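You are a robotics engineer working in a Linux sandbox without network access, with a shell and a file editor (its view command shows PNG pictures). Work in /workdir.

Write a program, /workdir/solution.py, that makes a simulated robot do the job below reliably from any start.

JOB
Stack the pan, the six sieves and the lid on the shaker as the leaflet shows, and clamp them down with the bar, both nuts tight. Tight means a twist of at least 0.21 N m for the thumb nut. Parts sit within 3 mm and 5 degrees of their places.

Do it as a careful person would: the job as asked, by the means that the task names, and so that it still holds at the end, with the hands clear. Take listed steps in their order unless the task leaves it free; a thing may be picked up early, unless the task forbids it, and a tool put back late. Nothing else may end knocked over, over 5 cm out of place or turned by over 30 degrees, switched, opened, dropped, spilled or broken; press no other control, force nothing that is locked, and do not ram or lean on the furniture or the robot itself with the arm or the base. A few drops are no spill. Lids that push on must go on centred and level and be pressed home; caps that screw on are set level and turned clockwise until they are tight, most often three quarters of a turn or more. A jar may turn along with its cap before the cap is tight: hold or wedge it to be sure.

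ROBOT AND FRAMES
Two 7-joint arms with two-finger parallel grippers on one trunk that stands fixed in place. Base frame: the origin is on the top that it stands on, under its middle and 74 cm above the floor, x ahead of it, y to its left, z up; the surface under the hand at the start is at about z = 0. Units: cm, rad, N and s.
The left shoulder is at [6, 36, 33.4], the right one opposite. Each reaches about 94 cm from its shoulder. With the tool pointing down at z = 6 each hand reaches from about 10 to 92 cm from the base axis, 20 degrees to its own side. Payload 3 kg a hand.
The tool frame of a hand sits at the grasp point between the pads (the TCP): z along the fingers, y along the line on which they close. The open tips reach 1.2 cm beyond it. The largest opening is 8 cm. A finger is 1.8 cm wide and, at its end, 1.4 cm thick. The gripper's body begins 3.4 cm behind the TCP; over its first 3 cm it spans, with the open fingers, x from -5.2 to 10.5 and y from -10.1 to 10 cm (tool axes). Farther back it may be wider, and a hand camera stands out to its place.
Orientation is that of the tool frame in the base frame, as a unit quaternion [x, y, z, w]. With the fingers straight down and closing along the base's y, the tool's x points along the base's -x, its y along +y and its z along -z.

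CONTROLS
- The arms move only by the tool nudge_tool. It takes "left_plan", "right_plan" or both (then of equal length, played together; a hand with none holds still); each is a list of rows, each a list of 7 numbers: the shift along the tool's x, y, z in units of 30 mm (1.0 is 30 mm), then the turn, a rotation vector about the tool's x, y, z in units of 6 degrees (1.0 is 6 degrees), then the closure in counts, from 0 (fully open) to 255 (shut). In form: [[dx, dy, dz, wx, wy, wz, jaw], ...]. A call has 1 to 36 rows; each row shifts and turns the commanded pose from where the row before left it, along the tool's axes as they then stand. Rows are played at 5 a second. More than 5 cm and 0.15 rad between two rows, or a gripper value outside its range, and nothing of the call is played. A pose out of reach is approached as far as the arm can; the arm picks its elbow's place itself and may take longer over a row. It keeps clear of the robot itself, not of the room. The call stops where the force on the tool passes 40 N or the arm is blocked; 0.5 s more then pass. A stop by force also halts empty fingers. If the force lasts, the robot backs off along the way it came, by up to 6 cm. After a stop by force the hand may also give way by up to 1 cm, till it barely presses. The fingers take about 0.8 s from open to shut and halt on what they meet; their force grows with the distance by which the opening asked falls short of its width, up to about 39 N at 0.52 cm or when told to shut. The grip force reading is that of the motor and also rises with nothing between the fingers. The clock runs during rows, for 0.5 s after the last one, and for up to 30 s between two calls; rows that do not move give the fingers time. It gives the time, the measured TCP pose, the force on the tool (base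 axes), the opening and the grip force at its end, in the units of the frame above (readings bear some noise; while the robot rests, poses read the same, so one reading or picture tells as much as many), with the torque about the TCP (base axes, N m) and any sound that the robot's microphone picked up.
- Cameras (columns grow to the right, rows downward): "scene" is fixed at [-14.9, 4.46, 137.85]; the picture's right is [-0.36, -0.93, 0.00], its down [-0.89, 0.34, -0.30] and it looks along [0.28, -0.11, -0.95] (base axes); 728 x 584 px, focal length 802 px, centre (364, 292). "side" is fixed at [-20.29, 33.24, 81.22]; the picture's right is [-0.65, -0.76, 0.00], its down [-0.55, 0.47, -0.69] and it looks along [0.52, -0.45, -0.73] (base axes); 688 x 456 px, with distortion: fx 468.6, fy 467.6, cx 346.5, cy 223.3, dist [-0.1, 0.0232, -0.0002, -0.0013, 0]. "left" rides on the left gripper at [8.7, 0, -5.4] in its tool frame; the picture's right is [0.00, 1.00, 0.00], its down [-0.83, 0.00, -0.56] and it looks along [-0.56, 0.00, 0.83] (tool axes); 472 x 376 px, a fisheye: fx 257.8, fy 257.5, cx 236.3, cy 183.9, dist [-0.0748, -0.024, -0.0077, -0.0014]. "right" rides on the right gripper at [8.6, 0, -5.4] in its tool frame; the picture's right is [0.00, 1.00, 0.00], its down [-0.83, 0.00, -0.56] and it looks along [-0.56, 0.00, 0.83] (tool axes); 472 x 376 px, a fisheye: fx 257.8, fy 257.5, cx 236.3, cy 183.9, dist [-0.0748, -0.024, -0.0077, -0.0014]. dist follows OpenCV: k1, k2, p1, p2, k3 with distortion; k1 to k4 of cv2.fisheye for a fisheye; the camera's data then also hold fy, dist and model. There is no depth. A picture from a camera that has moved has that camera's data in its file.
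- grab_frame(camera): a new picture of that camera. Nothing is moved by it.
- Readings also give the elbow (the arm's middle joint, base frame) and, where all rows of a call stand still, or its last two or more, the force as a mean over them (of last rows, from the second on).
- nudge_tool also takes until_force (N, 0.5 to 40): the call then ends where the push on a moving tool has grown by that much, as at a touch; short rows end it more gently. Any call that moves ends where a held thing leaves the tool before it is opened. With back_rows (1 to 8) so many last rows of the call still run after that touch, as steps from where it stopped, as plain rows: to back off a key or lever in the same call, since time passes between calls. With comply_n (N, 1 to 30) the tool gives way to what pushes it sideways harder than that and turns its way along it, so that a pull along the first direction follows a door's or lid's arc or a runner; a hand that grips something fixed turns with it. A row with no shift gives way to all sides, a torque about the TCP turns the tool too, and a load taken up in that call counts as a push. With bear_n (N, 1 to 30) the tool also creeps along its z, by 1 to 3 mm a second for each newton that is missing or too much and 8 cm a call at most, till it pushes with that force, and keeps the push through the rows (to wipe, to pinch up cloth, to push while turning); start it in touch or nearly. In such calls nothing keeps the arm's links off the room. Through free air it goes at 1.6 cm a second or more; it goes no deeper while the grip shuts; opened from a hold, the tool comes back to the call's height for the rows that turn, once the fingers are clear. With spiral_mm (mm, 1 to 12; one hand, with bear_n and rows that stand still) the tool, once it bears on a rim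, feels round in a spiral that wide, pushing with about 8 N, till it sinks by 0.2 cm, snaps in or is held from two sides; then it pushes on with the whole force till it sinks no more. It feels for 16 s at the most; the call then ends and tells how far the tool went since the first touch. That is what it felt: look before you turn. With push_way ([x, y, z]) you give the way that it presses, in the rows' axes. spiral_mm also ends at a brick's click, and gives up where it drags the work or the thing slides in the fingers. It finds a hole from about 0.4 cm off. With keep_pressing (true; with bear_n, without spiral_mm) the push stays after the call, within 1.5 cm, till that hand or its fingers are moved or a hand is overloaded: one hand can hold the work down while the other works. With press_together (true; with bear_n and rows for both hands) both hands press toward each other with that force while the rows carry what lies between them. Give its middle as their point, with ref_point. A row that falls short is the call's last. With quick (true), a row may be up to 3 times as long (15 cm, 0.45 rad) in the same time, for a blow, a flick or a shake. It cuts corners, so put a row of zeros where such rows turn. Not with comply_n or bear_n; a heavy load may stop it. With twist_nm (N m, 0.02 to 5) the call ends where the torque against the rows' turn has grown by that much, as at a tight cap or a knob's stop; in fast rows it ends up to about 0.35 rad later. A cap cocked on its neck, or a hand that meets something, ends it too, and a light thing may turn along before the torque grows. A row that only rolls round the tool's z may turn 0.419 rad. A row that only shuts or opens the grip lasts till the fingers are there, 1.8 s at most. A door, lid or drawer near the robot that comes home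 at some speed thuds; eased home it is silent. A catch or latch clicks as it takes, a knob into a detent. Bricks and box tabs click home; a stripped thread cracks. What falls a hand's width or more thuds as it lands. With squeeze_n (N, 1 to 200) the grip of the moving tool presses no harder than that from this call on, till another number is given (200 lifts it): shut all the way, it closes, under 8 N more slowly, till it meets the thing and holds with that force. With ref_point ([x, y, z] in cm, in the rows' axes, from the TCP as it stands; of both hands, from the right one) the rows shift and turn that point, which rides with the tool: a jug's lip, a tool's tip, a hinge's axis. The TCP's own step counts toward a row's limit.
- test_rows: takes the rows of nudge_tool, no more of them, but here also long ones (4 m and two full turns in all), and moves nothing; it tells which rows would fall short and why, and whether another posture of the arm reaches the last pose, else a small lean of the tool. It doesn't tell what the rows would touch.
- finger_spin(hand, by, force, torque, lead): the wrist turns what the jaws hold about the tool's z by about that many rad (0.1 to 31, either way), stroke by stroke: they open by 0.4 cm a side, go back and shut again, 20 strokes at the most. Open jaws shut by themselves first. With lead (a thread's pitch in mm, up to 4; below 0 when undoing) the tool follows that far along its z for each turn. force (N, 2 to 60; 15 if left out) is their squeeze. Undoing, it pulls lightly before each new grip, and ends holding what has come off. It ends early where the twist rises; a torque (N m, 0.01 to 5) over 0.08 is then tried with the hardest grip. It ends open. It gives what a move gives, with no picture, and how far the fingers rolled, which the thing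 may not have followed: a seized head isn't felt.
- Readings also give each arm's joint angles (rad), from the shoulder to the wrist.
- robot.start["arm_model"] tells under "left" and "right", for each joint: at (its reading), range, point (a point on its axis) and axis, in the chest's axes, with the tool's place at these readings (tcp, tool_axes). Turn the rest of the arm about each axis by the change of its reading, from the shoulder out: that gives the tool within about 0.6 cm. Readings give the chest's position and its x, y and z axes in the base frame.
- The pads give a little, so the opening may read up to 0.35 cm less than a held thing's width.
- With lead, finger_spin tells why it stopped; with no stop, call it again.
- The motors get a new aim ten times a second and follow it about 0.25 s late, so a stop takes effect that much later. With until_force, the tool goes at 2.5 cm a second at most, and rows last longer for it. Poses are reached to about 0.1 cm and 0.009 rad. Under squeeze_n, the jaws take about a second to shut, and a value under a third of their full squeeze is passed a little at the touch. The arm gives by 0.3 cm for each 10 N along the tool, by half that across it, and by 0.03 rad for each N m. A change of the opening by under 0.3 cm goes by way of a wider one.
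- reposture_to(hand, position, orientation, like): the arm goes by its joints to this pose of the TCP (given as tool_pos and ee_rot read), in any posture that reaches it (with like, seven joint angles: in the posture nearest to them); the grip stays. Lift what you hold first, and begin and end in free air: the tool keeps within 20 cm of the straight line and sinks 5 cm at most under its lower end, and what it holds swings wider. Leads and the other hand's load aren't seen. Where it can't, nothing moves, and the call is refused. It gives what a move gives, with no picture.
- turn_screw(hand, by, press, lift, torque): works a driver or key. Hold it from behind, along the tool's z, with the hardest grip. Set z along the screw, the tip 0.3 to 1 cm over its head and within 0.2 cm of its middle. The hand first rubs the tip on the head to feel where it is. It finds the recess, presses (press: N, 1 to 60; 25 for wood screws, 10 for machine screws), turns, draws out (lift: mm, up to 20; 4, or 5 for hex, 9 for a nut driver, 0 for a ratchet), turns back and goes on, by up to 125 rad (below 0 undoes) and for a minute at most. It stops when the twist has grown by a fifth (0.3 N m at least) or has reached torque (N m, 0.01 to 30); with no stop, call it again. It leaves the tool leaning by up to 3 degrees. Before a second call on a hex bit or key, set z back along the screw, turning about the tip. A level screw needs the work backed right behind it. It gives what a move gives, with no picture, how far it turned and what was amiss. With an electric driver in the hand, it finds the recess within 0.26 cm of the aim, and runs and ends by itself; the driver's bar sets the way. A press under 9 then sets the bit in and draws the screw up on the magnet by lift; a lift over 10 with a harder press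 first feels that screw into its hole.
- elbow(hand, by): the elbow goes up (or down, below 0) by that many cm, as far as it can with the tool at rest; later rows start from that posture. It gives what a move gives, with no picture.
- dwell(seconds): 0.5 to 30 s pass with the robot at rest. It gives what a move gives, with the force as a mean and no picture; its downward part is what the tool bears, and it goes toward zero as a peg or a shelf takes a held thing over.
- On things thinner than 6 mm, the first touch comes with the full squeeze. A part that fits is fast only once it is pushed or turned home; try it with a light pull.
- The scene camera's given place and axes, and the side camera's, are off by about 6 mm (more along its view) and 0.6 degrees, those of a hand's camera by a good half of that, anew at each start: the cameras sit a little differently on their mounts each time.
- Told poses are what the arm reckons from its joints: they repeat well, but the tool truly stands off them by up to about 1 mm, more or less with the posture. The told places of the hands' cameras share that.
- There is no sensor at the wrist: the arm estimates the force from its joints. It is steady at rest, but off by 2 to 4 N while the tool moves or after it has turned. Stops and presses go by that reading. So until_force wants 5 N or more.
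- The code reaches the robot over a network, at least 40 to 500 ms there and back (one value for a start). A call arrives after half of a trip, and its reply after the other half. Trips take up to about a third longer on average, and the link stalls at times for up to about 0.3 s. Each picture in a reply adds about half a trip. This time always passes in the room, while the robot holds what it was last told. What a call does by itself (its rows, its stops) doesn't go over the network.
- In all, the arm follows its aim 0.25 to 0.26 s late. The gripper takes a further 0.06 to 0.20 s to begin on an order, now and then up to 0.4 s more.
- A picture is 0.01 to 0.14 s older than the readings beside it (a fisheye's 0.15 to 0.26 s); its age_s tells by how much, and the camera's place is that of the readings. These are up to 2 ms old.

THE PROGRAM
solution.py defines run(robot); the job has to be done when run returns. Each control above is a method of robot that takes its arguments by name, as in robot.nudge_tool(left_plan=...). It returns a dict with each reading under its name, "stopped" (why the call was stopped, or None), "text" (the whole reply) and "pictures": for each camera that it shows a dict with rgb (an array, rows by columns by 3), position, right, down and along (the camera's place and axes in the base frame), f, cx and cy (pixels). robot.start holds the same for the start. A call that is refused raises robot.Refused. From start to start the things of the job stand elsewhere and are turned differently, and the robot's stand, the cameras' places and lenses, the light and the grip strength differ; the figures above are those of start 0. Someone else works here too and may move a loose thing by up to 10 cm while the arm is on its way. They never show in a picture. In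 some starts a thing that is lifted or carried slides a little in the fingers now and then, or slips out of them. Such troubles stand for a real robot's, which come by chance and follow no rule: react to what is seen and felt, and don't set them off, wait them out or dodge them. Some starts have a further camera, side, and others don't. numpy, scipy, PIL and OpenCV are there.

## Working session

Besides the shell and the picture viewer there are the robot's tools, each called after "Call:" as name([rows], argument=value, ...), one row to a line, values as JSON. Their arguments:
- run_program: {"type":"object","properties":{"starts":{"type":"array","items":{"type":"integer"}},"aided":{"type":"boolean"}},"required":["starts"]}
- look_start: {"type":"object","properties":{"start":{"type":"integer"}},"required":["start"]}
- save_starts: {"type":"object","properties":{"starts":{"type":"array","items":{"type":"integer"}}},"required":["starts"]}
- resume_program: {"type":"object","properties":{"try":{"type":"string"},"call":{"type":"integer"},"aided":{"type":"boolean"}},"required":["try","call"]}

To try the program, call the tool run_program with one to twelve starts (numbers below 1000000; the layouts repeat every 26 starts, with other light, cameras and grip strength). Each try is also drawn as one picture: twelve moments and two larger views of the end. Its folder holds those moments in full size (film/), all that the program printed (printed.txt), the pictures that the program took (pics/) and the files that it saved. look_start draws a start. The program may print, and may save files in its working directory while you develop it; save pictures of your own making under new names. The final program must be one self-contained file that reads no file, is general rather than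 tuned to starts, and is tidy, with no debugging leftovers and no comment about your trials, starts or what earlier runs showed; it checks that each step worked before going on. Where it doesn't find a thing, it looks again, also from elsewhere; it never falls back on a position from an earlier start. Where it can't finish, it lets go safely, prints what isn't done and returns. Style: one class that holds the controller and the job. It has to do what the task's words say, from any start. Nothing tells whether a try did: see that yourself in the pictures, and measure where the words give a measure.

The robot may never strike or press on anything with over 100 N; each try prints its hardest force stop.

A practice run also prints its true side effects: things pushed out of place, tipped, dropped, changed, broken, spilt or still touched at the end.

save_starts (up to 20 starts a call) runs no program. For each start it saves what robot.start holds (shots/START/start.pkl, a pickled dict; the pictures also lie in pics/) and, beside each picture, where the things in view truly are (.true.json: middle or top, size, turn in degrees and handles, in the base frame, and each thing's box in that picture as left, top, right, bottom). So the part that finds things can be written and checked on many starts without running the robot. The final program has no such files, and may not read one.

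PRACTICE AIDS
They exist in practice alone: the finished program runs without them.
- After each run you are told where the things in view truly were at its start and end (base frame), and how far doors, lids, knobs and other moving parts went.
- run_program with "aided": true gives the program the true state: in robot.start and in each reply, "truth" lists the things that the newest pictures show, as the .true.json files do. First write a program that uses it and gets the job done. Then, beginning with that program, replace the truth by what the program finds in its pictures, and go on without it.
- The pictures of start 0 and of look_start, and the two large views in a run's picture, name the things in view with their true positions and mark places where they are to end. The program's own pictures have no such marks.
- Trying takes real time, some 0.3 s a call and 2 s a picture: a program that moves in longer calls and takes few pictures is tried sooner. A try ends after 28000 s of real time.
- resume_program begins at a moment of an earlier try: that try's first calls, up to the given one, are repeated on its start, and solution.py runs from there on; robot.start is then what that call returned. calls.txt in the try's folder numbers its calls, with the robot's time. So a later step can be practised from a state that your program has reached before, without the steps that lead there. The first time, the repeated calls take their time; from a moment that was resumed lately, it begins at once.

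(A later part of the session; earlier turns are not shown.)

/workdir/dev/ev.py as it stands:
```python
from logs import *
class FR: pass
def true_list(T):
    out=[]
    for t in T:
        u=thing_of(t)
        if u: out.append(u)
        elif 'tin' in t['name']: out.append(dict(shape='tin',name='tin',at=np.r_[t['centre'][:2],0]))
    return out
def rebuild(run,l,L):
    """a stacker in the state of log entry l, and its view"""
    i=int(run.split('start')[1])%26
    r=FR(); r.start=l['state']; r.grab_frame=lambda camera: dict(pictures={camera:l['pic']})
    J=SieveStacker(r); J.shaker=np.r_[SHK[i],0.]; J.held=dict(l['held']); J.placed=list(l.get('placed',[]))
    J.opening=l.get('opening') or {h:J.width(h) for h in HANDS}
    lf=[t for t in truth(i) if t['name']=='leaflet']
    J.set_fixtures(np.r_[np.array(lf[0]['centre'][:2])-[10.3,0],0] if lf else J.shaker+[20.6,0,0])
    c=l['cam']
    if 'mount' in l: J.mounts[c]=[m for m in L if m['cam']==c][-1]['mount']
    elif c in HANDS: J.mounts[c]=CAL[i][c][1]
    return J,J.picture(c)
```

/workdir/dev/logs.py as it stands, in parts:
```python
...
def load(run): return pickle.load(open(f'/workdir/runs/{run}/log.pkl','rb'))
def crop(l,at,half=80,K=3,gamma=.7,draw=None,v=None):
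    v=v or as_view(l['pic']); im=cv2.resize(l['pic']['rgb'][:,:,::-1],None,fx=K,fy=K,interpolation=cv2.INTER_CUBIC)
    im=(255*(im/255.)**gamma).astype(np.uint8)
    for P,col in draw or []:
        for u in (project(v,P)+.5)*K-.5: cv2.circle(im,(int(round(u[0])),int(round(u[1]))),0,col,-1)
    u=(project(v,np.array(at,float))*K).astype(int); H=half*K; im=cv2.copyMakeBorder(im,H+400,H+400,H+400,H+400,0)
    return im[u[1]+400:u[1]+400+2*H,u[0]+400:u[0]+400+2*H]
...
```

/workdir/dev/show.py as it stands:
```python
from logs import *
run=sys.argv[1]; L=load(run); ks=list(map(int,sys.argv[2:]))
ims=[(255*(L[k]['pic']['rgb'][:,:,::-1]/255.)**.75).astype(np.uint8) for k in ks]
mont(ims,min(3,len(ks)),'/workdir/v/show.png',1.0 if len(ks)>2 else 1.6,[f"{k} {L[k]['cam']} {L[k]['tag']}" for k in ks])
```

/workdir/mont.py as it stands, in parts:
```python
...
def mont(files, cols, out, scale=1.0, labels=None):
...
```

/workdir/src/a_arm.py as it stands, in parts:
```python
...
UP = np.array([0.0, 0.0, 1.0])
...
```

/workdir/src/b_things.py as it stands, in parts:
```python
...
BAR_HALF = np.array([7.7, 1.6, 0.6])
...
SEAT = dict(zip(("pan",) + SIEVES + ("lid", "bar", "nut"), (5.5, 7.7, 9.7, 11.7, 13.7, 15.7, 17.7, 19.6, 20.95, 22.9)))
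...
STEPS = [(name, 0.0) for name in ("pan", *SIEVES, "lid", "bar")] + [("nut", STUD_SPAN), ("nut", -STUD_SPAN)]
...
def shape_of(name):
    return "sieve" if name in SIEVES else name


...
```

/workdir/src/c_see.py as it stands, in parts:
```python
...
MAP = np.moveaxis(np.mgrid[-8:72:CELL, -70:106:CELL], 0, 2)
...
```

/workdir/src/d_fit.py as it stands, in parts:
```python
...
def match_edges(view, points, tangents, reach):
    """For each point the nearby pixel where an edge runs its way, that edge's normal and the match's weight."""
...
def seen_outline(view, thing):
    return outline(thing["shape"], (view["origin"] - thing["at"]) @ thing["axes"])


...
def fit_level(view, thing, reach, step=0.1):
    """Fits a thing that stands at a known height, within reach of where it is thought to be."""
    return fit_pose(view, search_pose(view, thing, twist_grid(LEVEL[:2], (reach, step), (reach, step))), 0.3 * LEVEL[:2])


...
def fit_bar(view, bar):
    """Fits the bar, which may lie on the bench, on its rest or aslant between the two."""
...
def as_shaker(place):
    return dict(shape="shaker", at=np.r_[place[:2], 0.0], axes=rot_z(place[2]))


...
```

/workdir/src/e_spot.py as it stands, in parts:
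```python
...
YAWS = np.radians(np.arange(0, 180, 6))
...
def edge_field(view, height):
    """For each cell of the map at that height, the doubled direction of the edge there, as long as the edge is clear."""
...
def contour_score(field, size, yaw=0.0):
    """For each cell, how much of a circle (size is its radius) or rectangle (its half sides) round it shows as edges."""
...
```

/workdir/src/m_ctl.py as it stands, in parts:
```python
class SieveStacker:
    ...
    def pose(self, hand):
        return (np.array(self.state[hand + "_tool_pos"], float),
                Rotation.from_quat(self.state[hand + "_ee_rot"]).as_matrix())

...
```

```bash
cd /workdir/dev; grep -n -B12 -A3 'NOTAKE pan 42\|NOTAKE bar 352\|NOTAKE red 278' ../runs/022_start5/moves.txt | cut -c1-200 | grep -v repos;  grep -B14 -A1 'NOTAKE orange 184' ../runs/022_start4/moves.txt | cut -c1-200; python show.py 022_start5 46 47 53
```

```text
65-REACH fetch ('left', array([ 25.54, -27.22,   2.9 ]), 'lean', 0, True, array([ 0.,  0., 28.]), np.float64(3.7)) cpu 0.5
66-39 PIC 13 left take
67-   note + [] - []
68-40 nudge l [25.4, -27.53, 9.9] w 7.68 F [-3.9, -1.1, -0.6] t99 dt3.8  
69-41 PIC 14 left examine
70-   note + [] - ['pan[ 25.4 -27.5]']
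71-EXAMINE False pan[ 25.4 -27.5] [ 25.36 -27.47   0.  ] TRUE-fit [-0.06  0.17  0.05] tilt 0
72-42 nudge l [25.53, -27.19, 30.9] w 7.68 F [-2.8, 0.2, -2.9] t103 dt4.1  
73-TAKE pan False
74:!! NOTAKE pan 42
77-45 PIC 15 scene searches
--
453-273 nudge r [40.89, 28.43, 30.03] w 7.68 F [-1.0, 0.1, -0.8] t522 dt2.3  
454-FIND red red[41.  28.5] {None: np.float64(0.0), 'red': np.float64(0.9224309196668499)} 0
456-REACH fetch ('right', array([41.04, 28.53,  2.1 ]), 'lean', 0, True, array([ 0.,  0., 28.]), np.float64(1.9)) cpu 0.2
457-275 PIC 79 right take
458-   note + [] - []
459-276 nudge r [40.97, 28.52, 9.1] w 7.68 F [-1.9, 1.0, -2.6] t529 dt4.6  
460-277 PIC 80 right examine
461-   note + [] - ['red[41.  28.5]']
462-EXAMINE False red[41.  28.5] [41.04 28.53  0.  ] TRUE-fit [ 0.06 -0.13  0.05] tilt 0
463-278 nudge r [41.03, 28.46, 30.05] w 7.68 F [-3.5, 0.2, -2.4] t532 dt3.7  
464-TAKE red False
465:!! NOTAKE red 278
468-281 PIC 81 scene searches
--
571-347 nudge l [41.07, 28.51, 29.88] w 4.36 F [-0.5, 0.8, -1.9] t654 dt2.5  
572-FIND bar bar[41.  28.5] {} 0
574-REACH fetch ('left', array([41.04, 28.53,  1.45]), 'lean', 0, True, array([ 0.,  0., 28.]), np.float64(2.0)) cpu 0.2
575-349 PIC 96 left take
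576-   note + [] - []
577-350 nudge l [41.03, 28.47, 8.42] w 4.36 F [0.2, 1.1, -0.4] t659 dt3.5  
578-351 PIC 97 left examine
579-   note + [] - []
580-EXAMINE True bar[41.3 28.5] [41.29 28.49 -0.04] TRUE-fit [-0.09  0.01  0.04] tilt 0
581-352 nudge l [40.99, 28.47, 29.51] w 4.36 F [-0.8, 1.2, -2.4] t663 dt3.8  
582-TAKE bar False
583:!! NOTAKE bar 352
584-FIND bar bar[41.3 28.5] {} 1
586-REACH fetch ('left', array([41.29, 28.49,  1.41]), 'lean', 0, True, array([ 0.,  0., 28.]), np.float64(2.0)) cpu 0.1
176 repos r [10.48, 9.35, 38.04] w 7.68 F [-1.0, 2.0, -2.0] t358 dt2.9 dq0.04  
177 REFUSED reposture_to it found no way there; nothing moved {'hand': 'right', 'position': array([ 4.22, 10.87, 25.11]), 'like': array([-0.16,  0.72,  1.79,  2.44, -0.78,  0.96, -1.47]), 'orientation
178 repos r [6.07, 10.77, 31.51] w 7.68 F [-2.0, 0.8, 0.0] t361 dt2.9 dq0.02  
179 repos r [4.19, 10.88, 25.08] w 7.68 F [-1.2, 0.1, 0.0] t363 dt2.4 dq0.01  
180 repos r [7.5, 8.69, 16.13] w 7.68 F [-1.3, 0.6, 0.1] t367 dt3.5 dq0.07  
REACH fetch ('right', array([ 2.46, 17.34,  2.1 ]), 'lean', -15, False, array([ 5.  , -8.66, 14.  ]), np.float64(4.2)) cpu 0.7
181 PIC 35 right take
   note + [] - []
182 nudge r [3.29, 14.93, 7.8] w 7.68 F [-0.3, -0.5, -0.3] t370 dt3.7  
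183 PIC 36 right examine
   note + [] - []
EXAMINE True orange[ 1.2 18.5] [ 1.22 18.46  0.  ] TRUE-fit [-0.02  0.04  0.05] tilt 0
184 nudge r [7.43, 8.68, 16.11] w 7.68 F [1.0, -0.3, -0.3] t374 dt3.6  
TAKE orange False
!! NOTAKE orange 184
FIND orange orange[ 1.2 18.5] {'orange': np.float32(0.53825396), None: 0.0} 1
```

View /workdir/v/show.png

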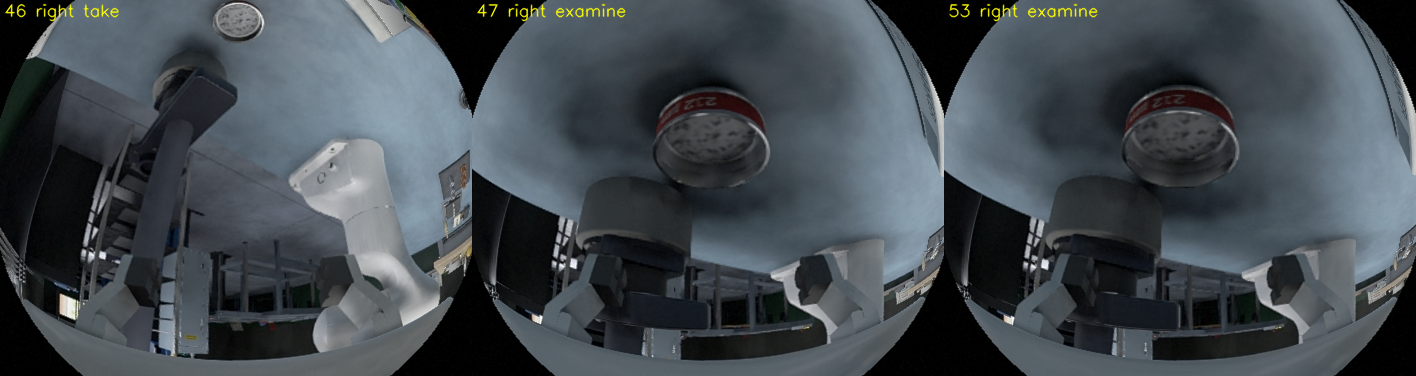

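```bash
cd /workdir/dev; cat > a8.py <<'EOF'
from ev import *
for run in sys.argv[1:]:
    L=load(run)
    for k,l in enumerate(L):
        if l['tag']!='examine': continue
        J,v=rebuild(run,l,L); tcp=J.pose(l['cam'])[0]
        T=[u for u in true_list(l['truth']) if u['shape'] not in('tin','rest')]; u=min(T,key=lambda u:np.linalg.norm(u['at']-tcp))
        if u['shape']=='bar': f=fit_bar(v,u); sc=np.max([contour_score(edge_field(v,1.2),BAR_HALF[:2],y) for y in YAWS],0)
        else:
            f=fit_level(v,u,.45); sc=contour_score(edge_field(v,1.2),1.48) if u['shape']=='nut' else np.maximum(contour_score(edge_field(v,2.45),2.85),contour_score(edge_field(v,1.2),2.9))
        near=np.linalg.norm(MAP-u['at'][:2],axis=2)<2
        print(run,k,u['name'],f"score {sc[near].max():.2f} match {f['match']:.2f}",f['at']-u['at'],'bright',int(np.median(v['plain'][100:250,150:320,0])))
EOF
python a8.py 022_start5 022_start1
```

```text
022_start5 14 pan score 0.82 match 0.37 [ 0.19 -0.03  0.  ] bright 78
022_start5 23 pan score 0.85 match 0.42 [0.22 0.05 0.  ] bright 74
022_start5 27 purple score 0.75 match 0.57 [ 0.03 -0.09  0.  ] bright 70
022_start5 31 blue score 0.75 match 0.68 [-0.04  0.03  0.  ] bright 43
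022_start5 35 green score 0.80 match 0.75 [-0.21  0.08  0.  ] bright 53
022_start5 39 yellow score 0.68 match 0.67 [-0.2   0.06  0.  ] bright 44
022_start5 43 orange score 0.72 match 0.61 [-0.22  0.06  0.  ] bright 38
022_start5 47 red score 0.60 match 0.68 [-0.17 -0.05  0.  ] bright 30
022_start5 53 red score 0.58 match 0.67 [-0.13 -0.05  0.  ] bright 30
022_start5 59 red score 0.56 match 0.65 [-0.16 -0.06  0.  ] bright 29
022_start5 65 red score 0.57 match 0.64 [-0.17 -0.07  0.  ] bright 28
022_start5 71 red score 0.56 match 0.68 [-0.17 -0.04  0.  ] bright 28
022_start5 77 red score 0.65 match 0.68 [-0.14 -0.03  0.  ] bright 30
022_start5 80 red score 0.59 match 0.62 [-0.04  0.12  0.  ] bright 41
022_start5 86 red score 0.68 match 0.66 [-0.11  0.16  0.  ] bright 38
022_start5 90 lid score 0.77 match 0.72 [ 0.02 -0.    0.  ] bright 66
022_start5 94 bar score 0.61 match 0.80 [ 0.13  0.06 -0.05] bright 70
022_start5 97 bar score 0.65 match 0.68 [ 0.09 -0.01 -0.03] bright 42
022_start5 99 bar score 0.66 match 0.65 [ 0.06 -0.01 -0.01] bright 43
022_start5 103 nut score 0.82 match 0.61 [0.1  0.01 0.  ] bright 68
022_start5 107 nut score 0.78 match 0.65 [ 0.01 -0.04  0.  ] bright 118
022_start5 110 nut score 0.85 match 0.59 [0.07 0.   0.  ] bright 62
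022_start1 14 pan score 0.82 match 0.47 [0.1  0.14 0.  ] bright 96
022_start1 18 purple score 0.78 match 0.57 [ 0.13 -0.09  0.  ] bright 61
022_start1 24 purple score 0.80 match 0.71 [-0.03 -0.    0.  ] bright 70
022_start1 28 blue score 0.73 match 0.65 [-0.13 -0.07  0.  ] bright 52
022_start1 32 green score 0.81 match 0.74 [0.08 0.07 0.  ] bright 88
022_start1 36 yellow score 0.77 match 0.68 [-0.14 -0.06  0.  ] bright 58
022_start1 42 yellow score 0.76 match 0.60 [-0.07  0.03  0.  ] bright 57
022_start1 46 orange score 0.70 match 0.67 [-0.04  0.04  0.  ] bright 44
022_start1 52 orange score 0.68 match 0.71 [0.02 0.09 0.  ] bright 43
022_start1 56 red score 0.81 match 0.73 [-0.19 -0.1   0.  ] bright 81
022_start1 60 lid score 0.82 match 0.71 [0.06 0.09 0.  ] bright 65
022_start1 63 lid score 0.82 match 0.68 [-0.09  0.02  0.  ] bright 85
022_start1 67 bar score 0.56 match 0.63 [-0.18 -0.15  0.04] bright 49
022_start1 70 bar score 0.72 match 0.82 [ 0.03  0.27 -0.04] bright 67
022_start1 74 nut score 0.76 match 0.70 [-0.04  0.15  0.  ] bright 88
022_start1 78 nut score 0.81 match 0.71 [-0.01  0.06  0.  ] bright 78
```

```bash
cd /workdir/dev; cat > a9.py <<'EOF'
from ev import *
ims=[]
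for run,ks in(('022_start5',(14,23,24,25)),('022_start1',(14,15,16)),('022_start4',(14,))):
    L=load(run)
    for k in ks:
        l=L[k]; J,v=rebuild(run,l,L); u=[u for u in true_list(l['truth']) if u['name']=='pan'][0]; f=fit_level(v,u,.45)
        P,Tn=seen_outline(v,f); px,n,w=match_edges(v,f['at']+P,Tn,1.5); good=w>.5
        ims.append(crop(l,u['at']+UP,70 if u['at'][2]<1 else 90,3 if u['at'][2]<1 else 2,.7,[(f['at']+P[good],(0,255,0)),(f['at']+P[~good],(0,0,255))],v))
mont(ims,4,'/workdir/v/a9.png')
EOF
python a9.py
```

```text
(no output)
```

View /workdir/v/a9.png

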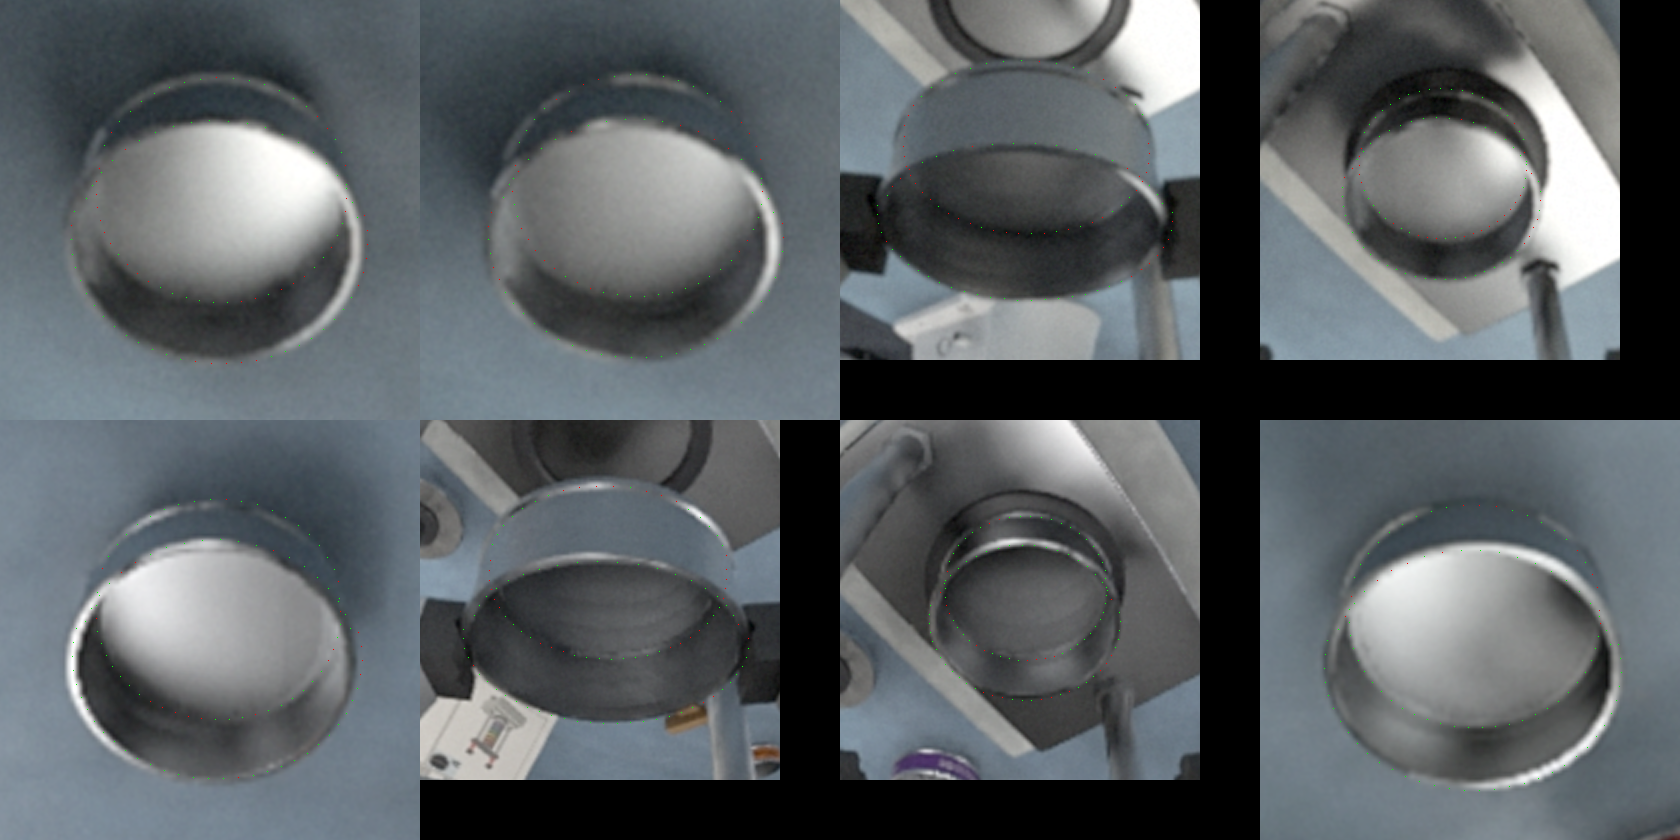

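```bash
cd /workdir/runs/022_start1; grep -B5 -A14 'held thing left the tool' moves.txt | cut -c1-210 | grep -v -E 'note \+ \[\] - \[\]|STOP' | head -75; grep -B3 -A8 'SLID bar' moves.txt | cut -c1-200; grep -B3 -A28 'AIM blue' ../022_start4/moves.txt | cut -c1-150
```

```text
EXAMINE True purple[46.  11.9] [46.05 11.95  0.  ] TRUE-fit [-0.15  0.05  0.05] tilt 0
60 nudge r [46.07, 11.96, 5.61] w 7.69 F [-1.4, -1.4, -2.0] t124 dt2.4  
61 nudge r [46.03, 11.97, 2.1] w 7.69 F [0.1, 0.4, 1.6] t126 dt2.0  
62 nudge r [46.04, 11.96, 2.09] w 5.88 F [0.2, 0.2, 1.7] t127 dt1.6  
63 nudge r [45.91, 11.91, 9.13] w 1.32 F [1.3, -1.3, 0.8] t129 dt2.3 stopped in row 4 (right hand): the held thing left the tool; the commanded pose is now the 
64 nudge r [45.81, 11.86, 30.17] w 0.0 F [0.6, 0.6, 0.1] t131 dt1.8  
TAKE purple False
!! NOTAKE purple 64
65 repos r [48.15, -16.82, 56.22] w 0.0 F [-1.1, 0.4, -0.8] t133 dt2.2 dq0.03  
66 repos r [19.67, -36.02, 73.33] w 0.0 F [0.8, 1.6, 0.7] t136 dt2.2 dq0.00  
67 PIC 19 scene searches
   note + ['?[45.2 10.5]'] - []
68 PIC 20 left searches
69 PIC 21 right searches
70 repos r [50.38, -17.87, 52.88] w 0.0 F [-0.3, 1.4, 2.0] t144 dt7.9 dq0.03  
71 repos r [47.82, 5.8, 18.0] w 0.0 F [0.4, 2.1, 3.0] t145 dt1.8 dq0.00  
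REACH look_at ('right', array([47.83,  5.85, 18.  ]), 'lean', None, None, array([0., 0., 0.]), np.float64(2.0)) cpu 0.1
--
EXAMINE True yellow[27.  20.5] [26.96 20.54  0.  ] TRUE-fit [0.14 0.06 0.05] tilt 0
149 nudge r [26.91, 20.52, 5.56] w 7.71 F [0.6, -0.2, 0.8] t267 dt2.6  
150 nudge r [26.9, 20.53, 2.09] w 7.71 F [-0.4, 0.6, -0.2] t269 dt2.0  
151 nudge r [26.91, 20.52, 2.08] w 5.88 F [-0.9, -0.1, 0.1] t270 dt1.7  
152 nudge r [26.9, 20.56, 9.15] w 5.1 F [0.2, 1.2, 1.0] t272 dt1.4  
153 nudge r [27.06, 20.67, 11.8] w 1.36 F [0.0, -0.2, 1.1] t273 dt1.1 stopped in row 3 (right hand): the held thing left the tool; the commanded pose is now the 
TAKE yellow False
!! NOTAKE yellow 153
154 repos r [47.57, -7.15, 50.68] w 0.0 F [-1.0, 0.8, -1.4] t275 dt2.1 dq0.00  
155 repos r [19.68, -36.01, 73.35] w 0.0 F [-1.0, -2.8, -1.3] t277 dt2.1 dq0.00  
156 PIC 37 scene searches
   note + ['?[27.5 20.7]'] - []
157 PIC 38 left searches
158 PIC 39 right searches
159 repos r [44.56, -7.54, 52.73] w 0.0 F [-1.4, -1.2, -0.7] t284 dt6.7 dq0.02  
160 repos r [22.15, 20.61, 17.96] w 0.0 F [-0.2, -0.3, -2.2] t286 dt1.9 dq0.02  
REACH look_at ('right', array([22.12, 20.67, 18.  ]), 'lean', None, None, array([0., 0., 0.]), np.float64(2.2)) cpu 0.1
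161 PIC 40 right look_at
--
EXAMINE True orange[43.1 41.9] [43.06 41.94  0.  ] TRUE-fit [ 0.04 -0.04  0.05] tilt 0
188 nudge l [43.06, 42.0, 5.63] w 7.66 F [2.7, 0.6, -4.6] t328 dt2.4  
189 nudge l [43.07, 41.96, 2.1] w 7.66 F [-1.1, -0.7, 1.1] t330 dt2.0  
190 nudge l [43.07, 41.96, 2.1] w 5.8 F [-1.1, -0.1, 1.9] t332 dt1.4  
191 nudge l [43.04, 41.98, 9.09] w 1.15 F [-0.1, 0.2, 0.7] t334 dt2.3 stopped in row 4 (left hand): the held thing left the tool; the commanded pose is now the  
192 nudge l [42.84, 41.84, 30.11] w 0.0 F [-0.3, 0.4, -0.5] t336 dt2.0  
TAKE orange False
!! NOTAKE orange 192
193 repos l [19.66, 36.02, 73.34] w 0.0 F [-1.1, -1.3, 1.3] t338 dt2.6 dq0.01  
194 PIC 47 scene searches
   note + ['?[43.1 41.6]'] - []
195 PIC 48 left searches
196 PIC 49 right searches
197 repos l [45.18, 35.53, 48.29] w 0.0 F [-0.9, 0.1, 1.6] t346 dt7.9 dq0.01  
198 repos l [43.03, 36.33, 17.98] w 0.0 F [-2.1, 0.9, -0.4] t348 dt2.0 dq0.03  
REACH look_at ('left', array([43.06, 36.28, 18.  ]), 'lean', None, None, array([0., 0., 0.]), np.float64(2.1)) cpu 0.2
199 PIC 50 left look_at
290 PIC 68 right set_aside
   note + [] - []
LOAD match 0.36 slid [-0.47  0.    1.7 ] [ -0.   -13.88   0.  ] TRUE-fit [-0.11  0.04  0.39] tilt 12
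!! SLID bar 290 [-0.47  0.    1.7 ] [ -0. -14.   0.]
291 nudge r [39.51, -30.38, 6.53] w 3.19 F [0.0, -2.5, -4.9] t500 dt3.5  
292 nudge r [39.43, -30.37, 3.19] w 3.19 F [-0.7, 0.0, -1.0] t502 dt2.0  
293 nudge r [39.47, -30.38, 1.88] w 3.19 F [0.6, 1.0, -2.5] t505 dt3.2 stopped in row 13 (right hand): the force on the tool changed by as much as was asked; the 
294 nudge r [39.47, -30.38, 1.86] w 4.39 F [0.9, 1.2, -1.3] t507 dt1.6  
295 nudge r [39.27, -30.32, 29.81] w 4.39 F [1.4, 1.9, -0.4] t509 dt2.2  
FIND bar bar[ 32.9 -30.4] {} 0
296 repos r [37.36, -32.39, 54.35] w 4.39 F [1.5, 0.7, -1.7] t511 dt1.9 dq0.02  
297 repos r [19.67, -35.97, 73.33] w 4.39 F [1.1, 0.7, -1.1] t513 dt1.8 dq0.00  
--
310 nudge l [30.99, 1.59, 29.52] w 3.17 F [-3.3, -1.7, -0.7] t536 dt0.8  
311 PIC 71 left seat
LOAD match 0.75 slid [ 0.01 -0.    0.27] [ 0.  -0.4  0. ] TRUE-fit [ 0.01 -0.08  0.03] tilt 0
!! SLID bar 311 [ 0.01 -0.    0.27] [ 0. -0.  0.]
AIM bar [30.96  1.61 20.95] [0. 0. 0.]
312 nudge l [30.94, 1.61, 26.39] w 3.17 F [-1.8, -2.1, -1.9] t538 dt1.2  
313 nudge l [30.95, 1.6, 26.44] w 3.17 F [-2.7, -2.0, -1.5] t538 dt0.8  
314 nudge l [31.0, 1.56, 22.69] w 3.17 F [1.5, -0.9, 0.3] t545 dt6.3 stopped in row 29 (left hand): the force on the tool changed by as much as was asked; the  
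TOUCH [ 0.04 -0.05 -0.01]
315 nudge l [30.98, 1.61, 22.68] w 4.37 F [2.6, -1.6, 0.5] t546 dt1.6  
316 nudge l [30.92, 1.63, 29.46] w 4.37 F [-0.2, 2.6, -0.3] t548 dt1.6  
317 nudge l [30.92, 1.63, 29.41] w 4.37 F [-0.3, 2.0, 0.7] t549 dt0.8  
108 nudge l [30.92, -3.44, 18.73] w 5.86 F [0.6, -1.3, 0.4] t234 dt1.9  
109 PIC 23 left seat
LOAD match 0.68 slid [0. 0. 0.] [0. 0. 0.] TRUE-fit [-0.03  0.05  0.09] tilt 0
AIM blue [30.87 -3.57  9.7 ] [-0.02 -0.12  0.  ]
110 nudge l [30.85, -3.59, 13.07] w 5.86 F [1.0, -0.7, 0.3] t236 dt2.2  
111 nudge l [30.81, -3.56, 13.04] w 5.86 F [1.0, -1.0, -0.7] t237 dt1.2  
112 nudge l [30.85, -3.6, 11.74] w 5.86 F [-1.6, 1.1, 0.5] t241 dt3.4 stopped in row 12 (left hand): the force on the tool changed by as much as was a
TOUCH [-0.02 -0.05 -0.03]
113 nudge l [30.84, -3.55, 11.73] w 7.07 F [-0.7, 0.2, 1.3] t242 dt1.8  
114 nudge l [30.88, -3.49, 18.79] w 7.07 F [-1.2, -0.3, -0.4] t244 dt2.0  
115 nudge l [30.86, -3.41, 18.76] w 7.07 F [0.3, -0.2, -1.3] t246 dt1.3  
116 PIC 24 left inspect_seat
INSPECT blue True (array([-0.06,  0.01, -0.07]), 'tilt', np.float64(0.5), 'match', 0.71) TRUE-fit [0.03 0.07 0.05] tilt 0
117 nudge l [30.86, -3.42, 18.77] w 7.07 F [-0.2, -0.3, -1.1] t248 dt2.0  
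118 nudge l [30.9, -3.32, 31.08] w 7.07 F [-1.0, -1.1, -1.1] t250 dt1.8  
FIND green green[ 18.  -25.1] {None: np.float64(0.0), 'green': np.float64(0.9858140568450604)} None
119 repos l [18.01, -25.14, 30.09] w 7.07 F [-0.4, -0.8, 1.5] t253 dt3.5 dq0.01  
REACH fetch ('left', array([ 18.03, -25.09,   2.1 ]), 'lean', 0, True, array([ 0.,  0., 28.]), np.float64(3.4)) cpu 0.3
120 PIC 25 left take
   note + [] - []
121 nudge l [17.93, -25.15, 9.08] w 7.65 F [-0.5, 0.2, 1.6] t257 dt4.2  
122 PIC 26 left examine
   note + [] - []
EXAMINE True green[ 17.9 -25.3] [ 17.92 -25.28   0.  ] TRUE-fit [ 0.18 -0.12  0.05] tilt 0
123 nudge l [17.97, -25.33, 5.57] w 7.65 F [0.0, -0.6, 1.6] t260 dt3.3  
124 nudge l [17.9, -25.26, 2.07] w 7.65 F [-0.3, -0.5, 1.6] t263 dt2.4  
125 nudge l [17.9, -25.25, 2.09] w 5.89 F [-0.4, 0.7, 1.2] t265 dt1.8  
126 nudge l [17.93, -25.3, 9.12] w 5.89 F [0.2, -0.2, -0.8] t267 dt1.9  
127 nudge l [18.0, -25.1, 30.08] w 5.89 F [0.0, -0.7, -1.4] t269 dt2.3  
TAKE green True
128 repos l [30.92, -3.42, 31.01] w 5.89 F [-0.4, 0.1, 0.1] t271 dt2.3 dq0.01  
REACH seat ('left', array([30.89, -3.45, 13.79]), 'lean', None, None, array([ 0.  ,  0.  , 17.21]), np.float64(1.8)) cpu 0.1
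```

```bash
cd /workdir/runs; grep -B32 -A8 'FELT' 022_start4/moves.txt | cut -c1-150 | grep -v note;  grep -B24 -A8 'FELT' 022_start5/moves.txt | cut -c1-150 | grep -E 'AIM|LOAD|stopped|INSPECT|TOUCH|EXAM'; grep -h -E 'SHAKER' 022*/moves.txt | cut -c1-130
```

```text
63 nudge r [17.68, 8.64, 2.09] w 5.79 F [-1.5, 1.5, 0.8] t152 dt2.0  
64 nudge r [17.65, 8.6, 9.1] w 5.79 F [-0.6, 2.0, -2.3] t154 dt1.8  
65 nudge r [17.59, 8.82, 30.17] w 5.79 F [-1.6, 0.9, -1.8] t156 dt2.3  
TAKE purple True
66 repos r [30.89, -3.47, 31.03] w 5.79 F [-1.8, 0.7, -2.1] t158 dt2.0 dq0.02  
REACH seat ('right', array([30.9 , -3.48,  9.79]), 'lean', None, None, array([ 0.  ,  0.  , 21.21]), np.float64(1.9)) cpu 0.1
67 nudge r [30.84, -3.45, 16.79] w 5.79 F [-0.3, -0.1, -1.3] t160 dt2.0  
68 PIC 19 right seat
LOAD match 0.54 slid [0. 0. 0.] [0. 0. 0.] TRUE-fit [ 0.16 -0.14  0.05] tilt 0
AIM purple [31.09 -3.59  7.7 ] [ 0.19 -0.1   0.  ]
69 nudge r [31.04, -3.56, 11.08] w 5.79 F [-0.8, -0.6, -1.4] t163 dt2.3  
70 nudge r [31.04, -3.55, 11.11] w 5.79 F [-0.8, -0.6, -1.3] t164 dt1.1  
71 nudge r [31.11, -3.54, 10.17] w 5.79 F [1.3, 1.2, -0.6] t167 dt3.0 stopped in row 10 (right hand): the force on the tool changed by as much as was 
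72 nudge r [31.1, -3.65, 10.8] w 5.79 F [0.3, 2.1, -1.5] t168 dt1.2  
73 nudge r [31.27, -3.63, 10.76] w 5.79 F [-0.7, 2.2, -1.2] t169 dt1.1  
74 nudge r [31.27, -3.63, 10.22] w 5.79 F [-0.1, -0.5, 2.0] t172 dt2.4 stopped in row 7 (right hand): the force on the tool changed by as much as was 
75 nudge r [31.23, -3.57, 10.79] w 5.79 F [0.8, -1.5, -1.3] t173 dt1.2  
76 nudge r [30.87, -3.53, 10.87] w 5.79 F [1.8, -0.2, -0.4] t174 dt1.1  
77 nudge r [30.85, -3.6, 10.15] w 5.79 F [-0.7, 0.1, 0.4] t176 dt2.3 stopped in row 6 (right hand): the force on the tool changed by as much as was as
78 nudge r [30.98, -3.59, 10.86] w 5.79 F [-1.6, -0.8, -2.1] t177 dt1.2  
79 nudge r [31.14, -3.39, 10.83] w 5.79 F [-1.6, -1.1, -1.0] t178 dt1.1  
80 nudge r [31.15, -3.33, 10.19] w 5.79 F [2.0, 1.6, 0.0] t181 dt2.7 stopped in row 8 (right hand): the force on the tool changed by as much as was as
81 nudge r [31.1, -3.4, 10.87] w 5.79 F [1.3, 1.3, -0.2] t182 dt1.1  
82 nudge r [31.09, -3.85, 10.8] w 5.79 F [1.8, 2.4, 0.4] t184 dt1.3  
83 nudge r [31.05, -3.83, 10.27] w 5.79 F [-1.6, -1.1, 1.5] t186 dt2.3 stopped in row 7 (right hand): the force on the tool changed by as much as was 
84 nudge r [31.05, -3.72, 10.83] w 5.79 F [-2.3, -1.3, -0.4] t187 dt1.2  
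85 nudge r [31.31, -3.3, 10.85] w 5.79 F [-2.4, -1.5, -0.1] t188 dt1.2  
86 nudge r [31.39, -3.22, 10.31] w 5.79 F [-0.1, 0.6, 1.9] t191 dt2.4 stopped in row 7 (right hand): the force on the tool changed by as much as was a
87 nudge r [31.36, -3.32, 10.84] w 5.79 F [0.3, 0.3, -2.1] t192 dt1.2  
88 nudge r [30.81, -3.34, 10.81] w 5.79 F [0.9, -1.5, -1.0] t193 dt1.2  
89 nudge r [30.77, -3.32, 9.85] w 5.79 F [0.6, 1.1, 2.4] t196 dt2.9 stopped in row 10 (right hand): the force on the tool changed by as much as was as
TOUCH [-0.32  0.26  0.06]
!! FELT 89 7 [-0.32  0.26  0.06]
90 nudge r [30.78, -3.33, 9.85] w 7.1 F [0.8, 1.1, 2.5] t197 dt1.4  
91 nudge r [30.74, -3.39, 16.84] w 7.1 F [1.4, 2.3, -0.5] t199 dt2.0  
92 nudge r [30.91, -3.55, 16.8] w 7.1 F [1.2, 1.5, 0.3] t201 dt1.2  
93 PIC 20 right inspect_seat
INSPECT purple True (array([-0.27,  0.12,  0.03]), 'tilt', np.float64(0.8), 'match', 0.65) TRUE-fit [-0.19  0.09  0.05] tilt 0
94 nudge r [30.9, -3.54, 16.8] w 7.1 F [0.8, 1.4, 0.5] t202 dt1.9  
95 nudge r [30.87, -3.49, 31.04] w 7.1 F [2.0, 0.1, -1.3] t205 dt2.1  
FIND blue blue[45.5  5.4] {None: np.float64(0.0), 'blue': np.float64(0.8668965476629913)} None
LOAD match 0.44 slid [0. 0. 0.] [0. 0. 0.] TRUE-fit [-0.16 -0.15 -0.01] tilt 0
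AIM pan [31.02 -3.54  5.5 ] [-0.02 -0.04  0.  ]
71 nudge l [31.08, -3.54, 8.56] w 5.8 F [0.3, 3.0, 1.2] t160 dt2.9 stopped in row 11 (left hand): the force on the tool changed by as much as was aske
74 nudge l [31.16, -3.59, 8.59] w 5.8 F [1.0, 1.5, 1.2] t164 dt2.0 stopped in row 7 (left hand): the force on the tool changed by as much as was asked
77 nudge l [30.76, -3.6, 8.77] w 5.8 F [0.3, -1.7, 3.8] t168 dt1.9 stopped in row 6 (left hand): the force on the tool changed by as much as was asked
80 nudge l [31.03, -3.43, 8.35] w 5.8 F [-0.5, 0.0, 2.6] t172 dt2.7 stopped in row 10 (left hand): the force on the tool changed by as much as was ask
TOUCH [ 0.03  0.14 -0.01]
INSPECT pan True (array([-0.06,  0.2 , -0.02]), 'tilt', np.float64(1.4), 'match', 0.47) TRUE-fit [-0.12  0.04  0.05] tilt 0
SHAKER True {'left': array([30.96,  1.61,  0.01]), 'right': array([30.9 ,  1.45,  0.  ])} {'left': array([-0.26, -0.1 , -0.26, -0.
SHAKER True {'left': array([30.89, -3.45, -0.  ]), 'right': array([30.9 , -3.48, -0.  ])} {'left': array([ 0.21, -0.14, -0.18,  0.
SHAKER True {'left': array([31.04, -3.5 , -0.  ]), 'right': array([30.89, -3.53, -0.  ])} {'left': array([ 0.41,  0.01,  0.06, -0.
```

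```bash
cd /workdir/dev; cat > b1.py <<'EOF'
from ev import *
rows=[]
for run in sys.argv[1:]:
    L=load(run)
    for k,l in enumerate(L):
        h=l['cam']
        if l['tag']!='seat' or not l['truth'] or l['held'][h]['shape'] in('bar','nut') or l['held'][h]['lean']: continue
        J,v=rebuild(run,l,L); tcp,ax=J.pose(h); ld=l['held'][h]; name=STEPS[len(l['placed'])][0]
        T={u['name']:u for m in L[k-1:k+2] for u in true_list(m['truth']) if u['at'][2]>4}; T.update({u['name']:u for u in true_list(l['truth'])})
        sh=l['shaker_for'][h]; i=int(run.split('start')[1])%26
        if l['placed']:
            p=l['placed'][-1]
            if p not in T: continue
            below=dict(shape=shape_of(p),at=np.r_[sh[:2],SEAT[p]],axes=np.eye(3)); tb=T[p]['at']
        else: below=as_shaker(sh); tb=np.r_[SHK[i],0]
        f=fit_level(v,below,.3)
        exp=dict(shape=ld['shape'],at=tcp+ax@ld['at'],axes=ax@ld['axes']); fh=fit_level(v,exp,.3); th=T[name]['at']
        r=lambda d:((d*[1,1,0])@ax)[:2]
        rows.append(np.r_[r(th-exp['at']),r(th-fh['at']),r(tb-f['at']),r(tb-below['at']),r(np.r_[SHK[i],0]-below['at']),r(th-tcp)])
        print(run,k,h[0],name[:3],round(np.degrees(np.arctan2(-ax[1,0],-ax[0,0]))),rows[-1],round(f['match'],2))
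A=np.array(rows); print('cols: held-reckoned, held-fit, below-fit, below-axis, trueaxis-axis, held-tcp'); print(A.mean(0)); print(A.std(0))
for n,a,b in(('reck+fit',0,4),('fit+fit',2,4),('reck+axis',0,6),('fit+axis',2,6),('tcp+fit',10,4)):
    d=A[:,a:a+2]-A[:,b:b+2]; print(n,d.mean(0),d.std(0))
d=(A[:,0:2]+A[:,2:4])/2-(A[:,4:6]+A[:,6:8])/2; print('blend',d.mean(0),d.std(0))
EOF
python b1.py 021_start4 022_start4 022_start5 022_start1
```

```text
021_start4 15 r pan 126 [ 0.13 -0.01  0.03 -0.17  0.06 -0.05  0.08 -0.04  0.08 -0.04  0.14 -0.01] 0.51
021_start4 19 r pur 126 [ 0.13  0.03  0.15 -0.02 -0.01 -0.1   0.08 -0.04  0.08 -0.04  0.11  0.02] 0.47
021_start4 23 l blu -54 [ 0.09  0.04  0.1   0.07  0.08  0.06 -0.21  0.01 -0.13  0.07  0.06  0.04] 0.59
021_start4 27 l gre -126 [ 0.04  0.01  0.03  0.08  0.1   0.08 -0.05  0.2   0.03  0.14  0.06  0.01] 0.56
021_start4 38 r yel 54 [ 0.09 -0.07  0.14 -0.04  0.08 -0.03  0.06 -0.15 -0.02 -0.09  0.12 -0.06] 0.62
021_start4 48 r ora 54 [ 0.03 -0.04 -0.01  0.    0.06 -0.03  0.06 -0.15 -0.02 -0.09  0.06 -0.04] 0.69
021_start4 52 l red -54 [-0.03  0.02  0.    0.05  0.    0.   -0.21  0.01 -0.13  0.07 -0.06  0.02] 0.73
022_start4 15 r pan 126 [ 0.18 -0.06  0.06 -0.22  0.08 -0.04  0.07 -0.07  0.07 -0.07  0.14 -0.05] 0.53
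022_start4 19 r pur 126 [ 0.21 -0.05  0.22 -0.07 -0.04  0.08  0.15 -0.01  0.07 -0.07  0.22 -0.04] 0.48
022_start4 23 l blu -54 [ 0.07  0.01  0.08  0.06  0.04  0.06 -0.05 -0.03 -0.11  0.05  0.04  0.01] 0.61
022_start4 27 l gre -126 [ 0.08  0.06  0.08  0.12  0.13  0.15 -0.04  0.04  0.02  0.12  0.08  0.06] 0.54
022_start4 31 r yel 54 [ 0.06 -0.    0.09 -0.04  0.1  -0.08  0.07  0.07 -0.04 -0.09  0.02 -0.  ] 0.64
022_start4 42 r ora 54 [ 0.15 -0.02  0.16 -0.03  0.07 -0.02 -0.01  0.13 -0.04 -0.09  0.15 -0.03] 0.69
022_start4 46 l red -54 [ 0.02  0.04  0.08  0.08  0.01  0.04  0.09 -0.05 -0.11  0.05  0.01  0.03] 0.74
022_start4 50 r lid 54 [ 0.02 -0.01 -0.05  0.02  0.08 -0.02 -0.01  0.13 -0.04 -0.09 -0.02 -0.02] 0.67
022_start5 24 l pan -126 [-0.21 -0.04 -0.12 -0.11  0.02 -0.04 -0.02 -0.03 -0.02 -0.03 -0.18 -0.04] 0.62
022_start5 28 l pur -126 [ 0.13 -0.06  0.06 -0.04  0.01 -0.03 -0.08 -0.11 -0.02 -0.03  0.15 -0.06] 0.55
022_start5 32 r blu 126 [ 0.02  0.02  0.19 -0.02  0.12 -0.09 -0.1  -0.09  0.04 -0.11  0.08  0.02] 0.72
022_start5 36 r gre 126 [ 0.2   0.03  0.19 -0.01  0.06 -0.08 -0.24 -0.06  0.04 -0.11  0.18  0.03] 0.67
022_start5 40 r yel 126 [ 0.09  0.    0.22 -0.06  0.17 -0.13 -0.1  -0.09  0.04 -0.11  0.09  0.  ] 0.67
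022_start5 44 r ora 126 [ 0.14  0.    0.18 -0.04  0.21 -0.05 -0.16 -0.01  0.04 -0.11  0.17  0.  ] 0.69
022_start5 87 r red 54 [ 0.06 -0.12  0.1  -0.09 -0.01  0.03 -0.07  0.29 -0.09 -0.07  0.08 -0.12] 0.71
022_start5 91 r lid 54 [-0.01 -0.09  0.03 -0.11  0.01 -0.09 -0.13  0.21 -0.09 -0.07  0.01 -0.08] 0.72
022_start1 15 r pan 54 [ 0.06 -0.03 -0.05 -0.13  0.01 -0.06 -0.1  -0.05 -0.1  -0.05  0.03 -0.04] 0.53
022_start1 25 l pur -126 [-0.01  0.05 -0.05  0.06 -0.03  0.12 -0.06  0.09 -0.06  0.09 -0.04  0.05] 0.63
022_start1 29 r blu 54 [ 0.06 -0.06 -0.01 -0.15 -0.06 -0.   -0.12  0.09 -0.1  -0.05  0.04 -0.06] 0.6
022_start1 33 l gre -54 [-0.02 -0.01  0.01 -0.06 -0.04 -0.09  0.01 -0.19 -0.11 -0.03 -0.03 -0.01] 0.72
022_start1 43 r yel 54 [-0.02  0.03 -0.05 -0.08 -0.01 -0.07 -0.12  0.09 -0.1  -0.05 -0.01  0.03] 0.63
022_start1 53 l ora -54 [ 0.12 -0.05  0.08 -0.08 -0.04 -0.09  0.09 -0.13 -0.11 -0.03  0.13 -0.04] 0.76
022_start1 57 r red 126 [ 0.03  0.   -0.03 -0.15 -0.03 -0.14 -0.26 -0.06  0.02 -0.11  0.02  0.  ] 0.73
022_start1 64 r lid 54 [-0.1   0.06 -0.08 -0.04 -0.   -0.12  0.02  0.11 -0.1  -0.05 -0.04  0.06] 0.74
cols: held-reckoned, held-fit, below-fit, below-axis, trueaxis-axis, held-tcp
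[ 0.06 -0.01  0.06 -0.04  0.04 -0.03 -0.04  0.   -0.03 -0.03  0.06 -0.01]
[0.09 0.04 0.09 0.08 0.06 0.07 0.11 0.11 0.07 0.07 0.08 0.04]
reck+fit [0.02 0.02] [0.09 0.08]
fit+fit [ 0.02 -0.01] [0.08 0.07]
reck+axis [ 0.1  -0.01] [0.13 0.12]
fit+axis [ 0.1  -0.04] [0.13 0.13]
tcp+fit [0.02 0.02] [0.09 0.08]
blend [ 0.06 -0.01] [0.09 0.08]
```

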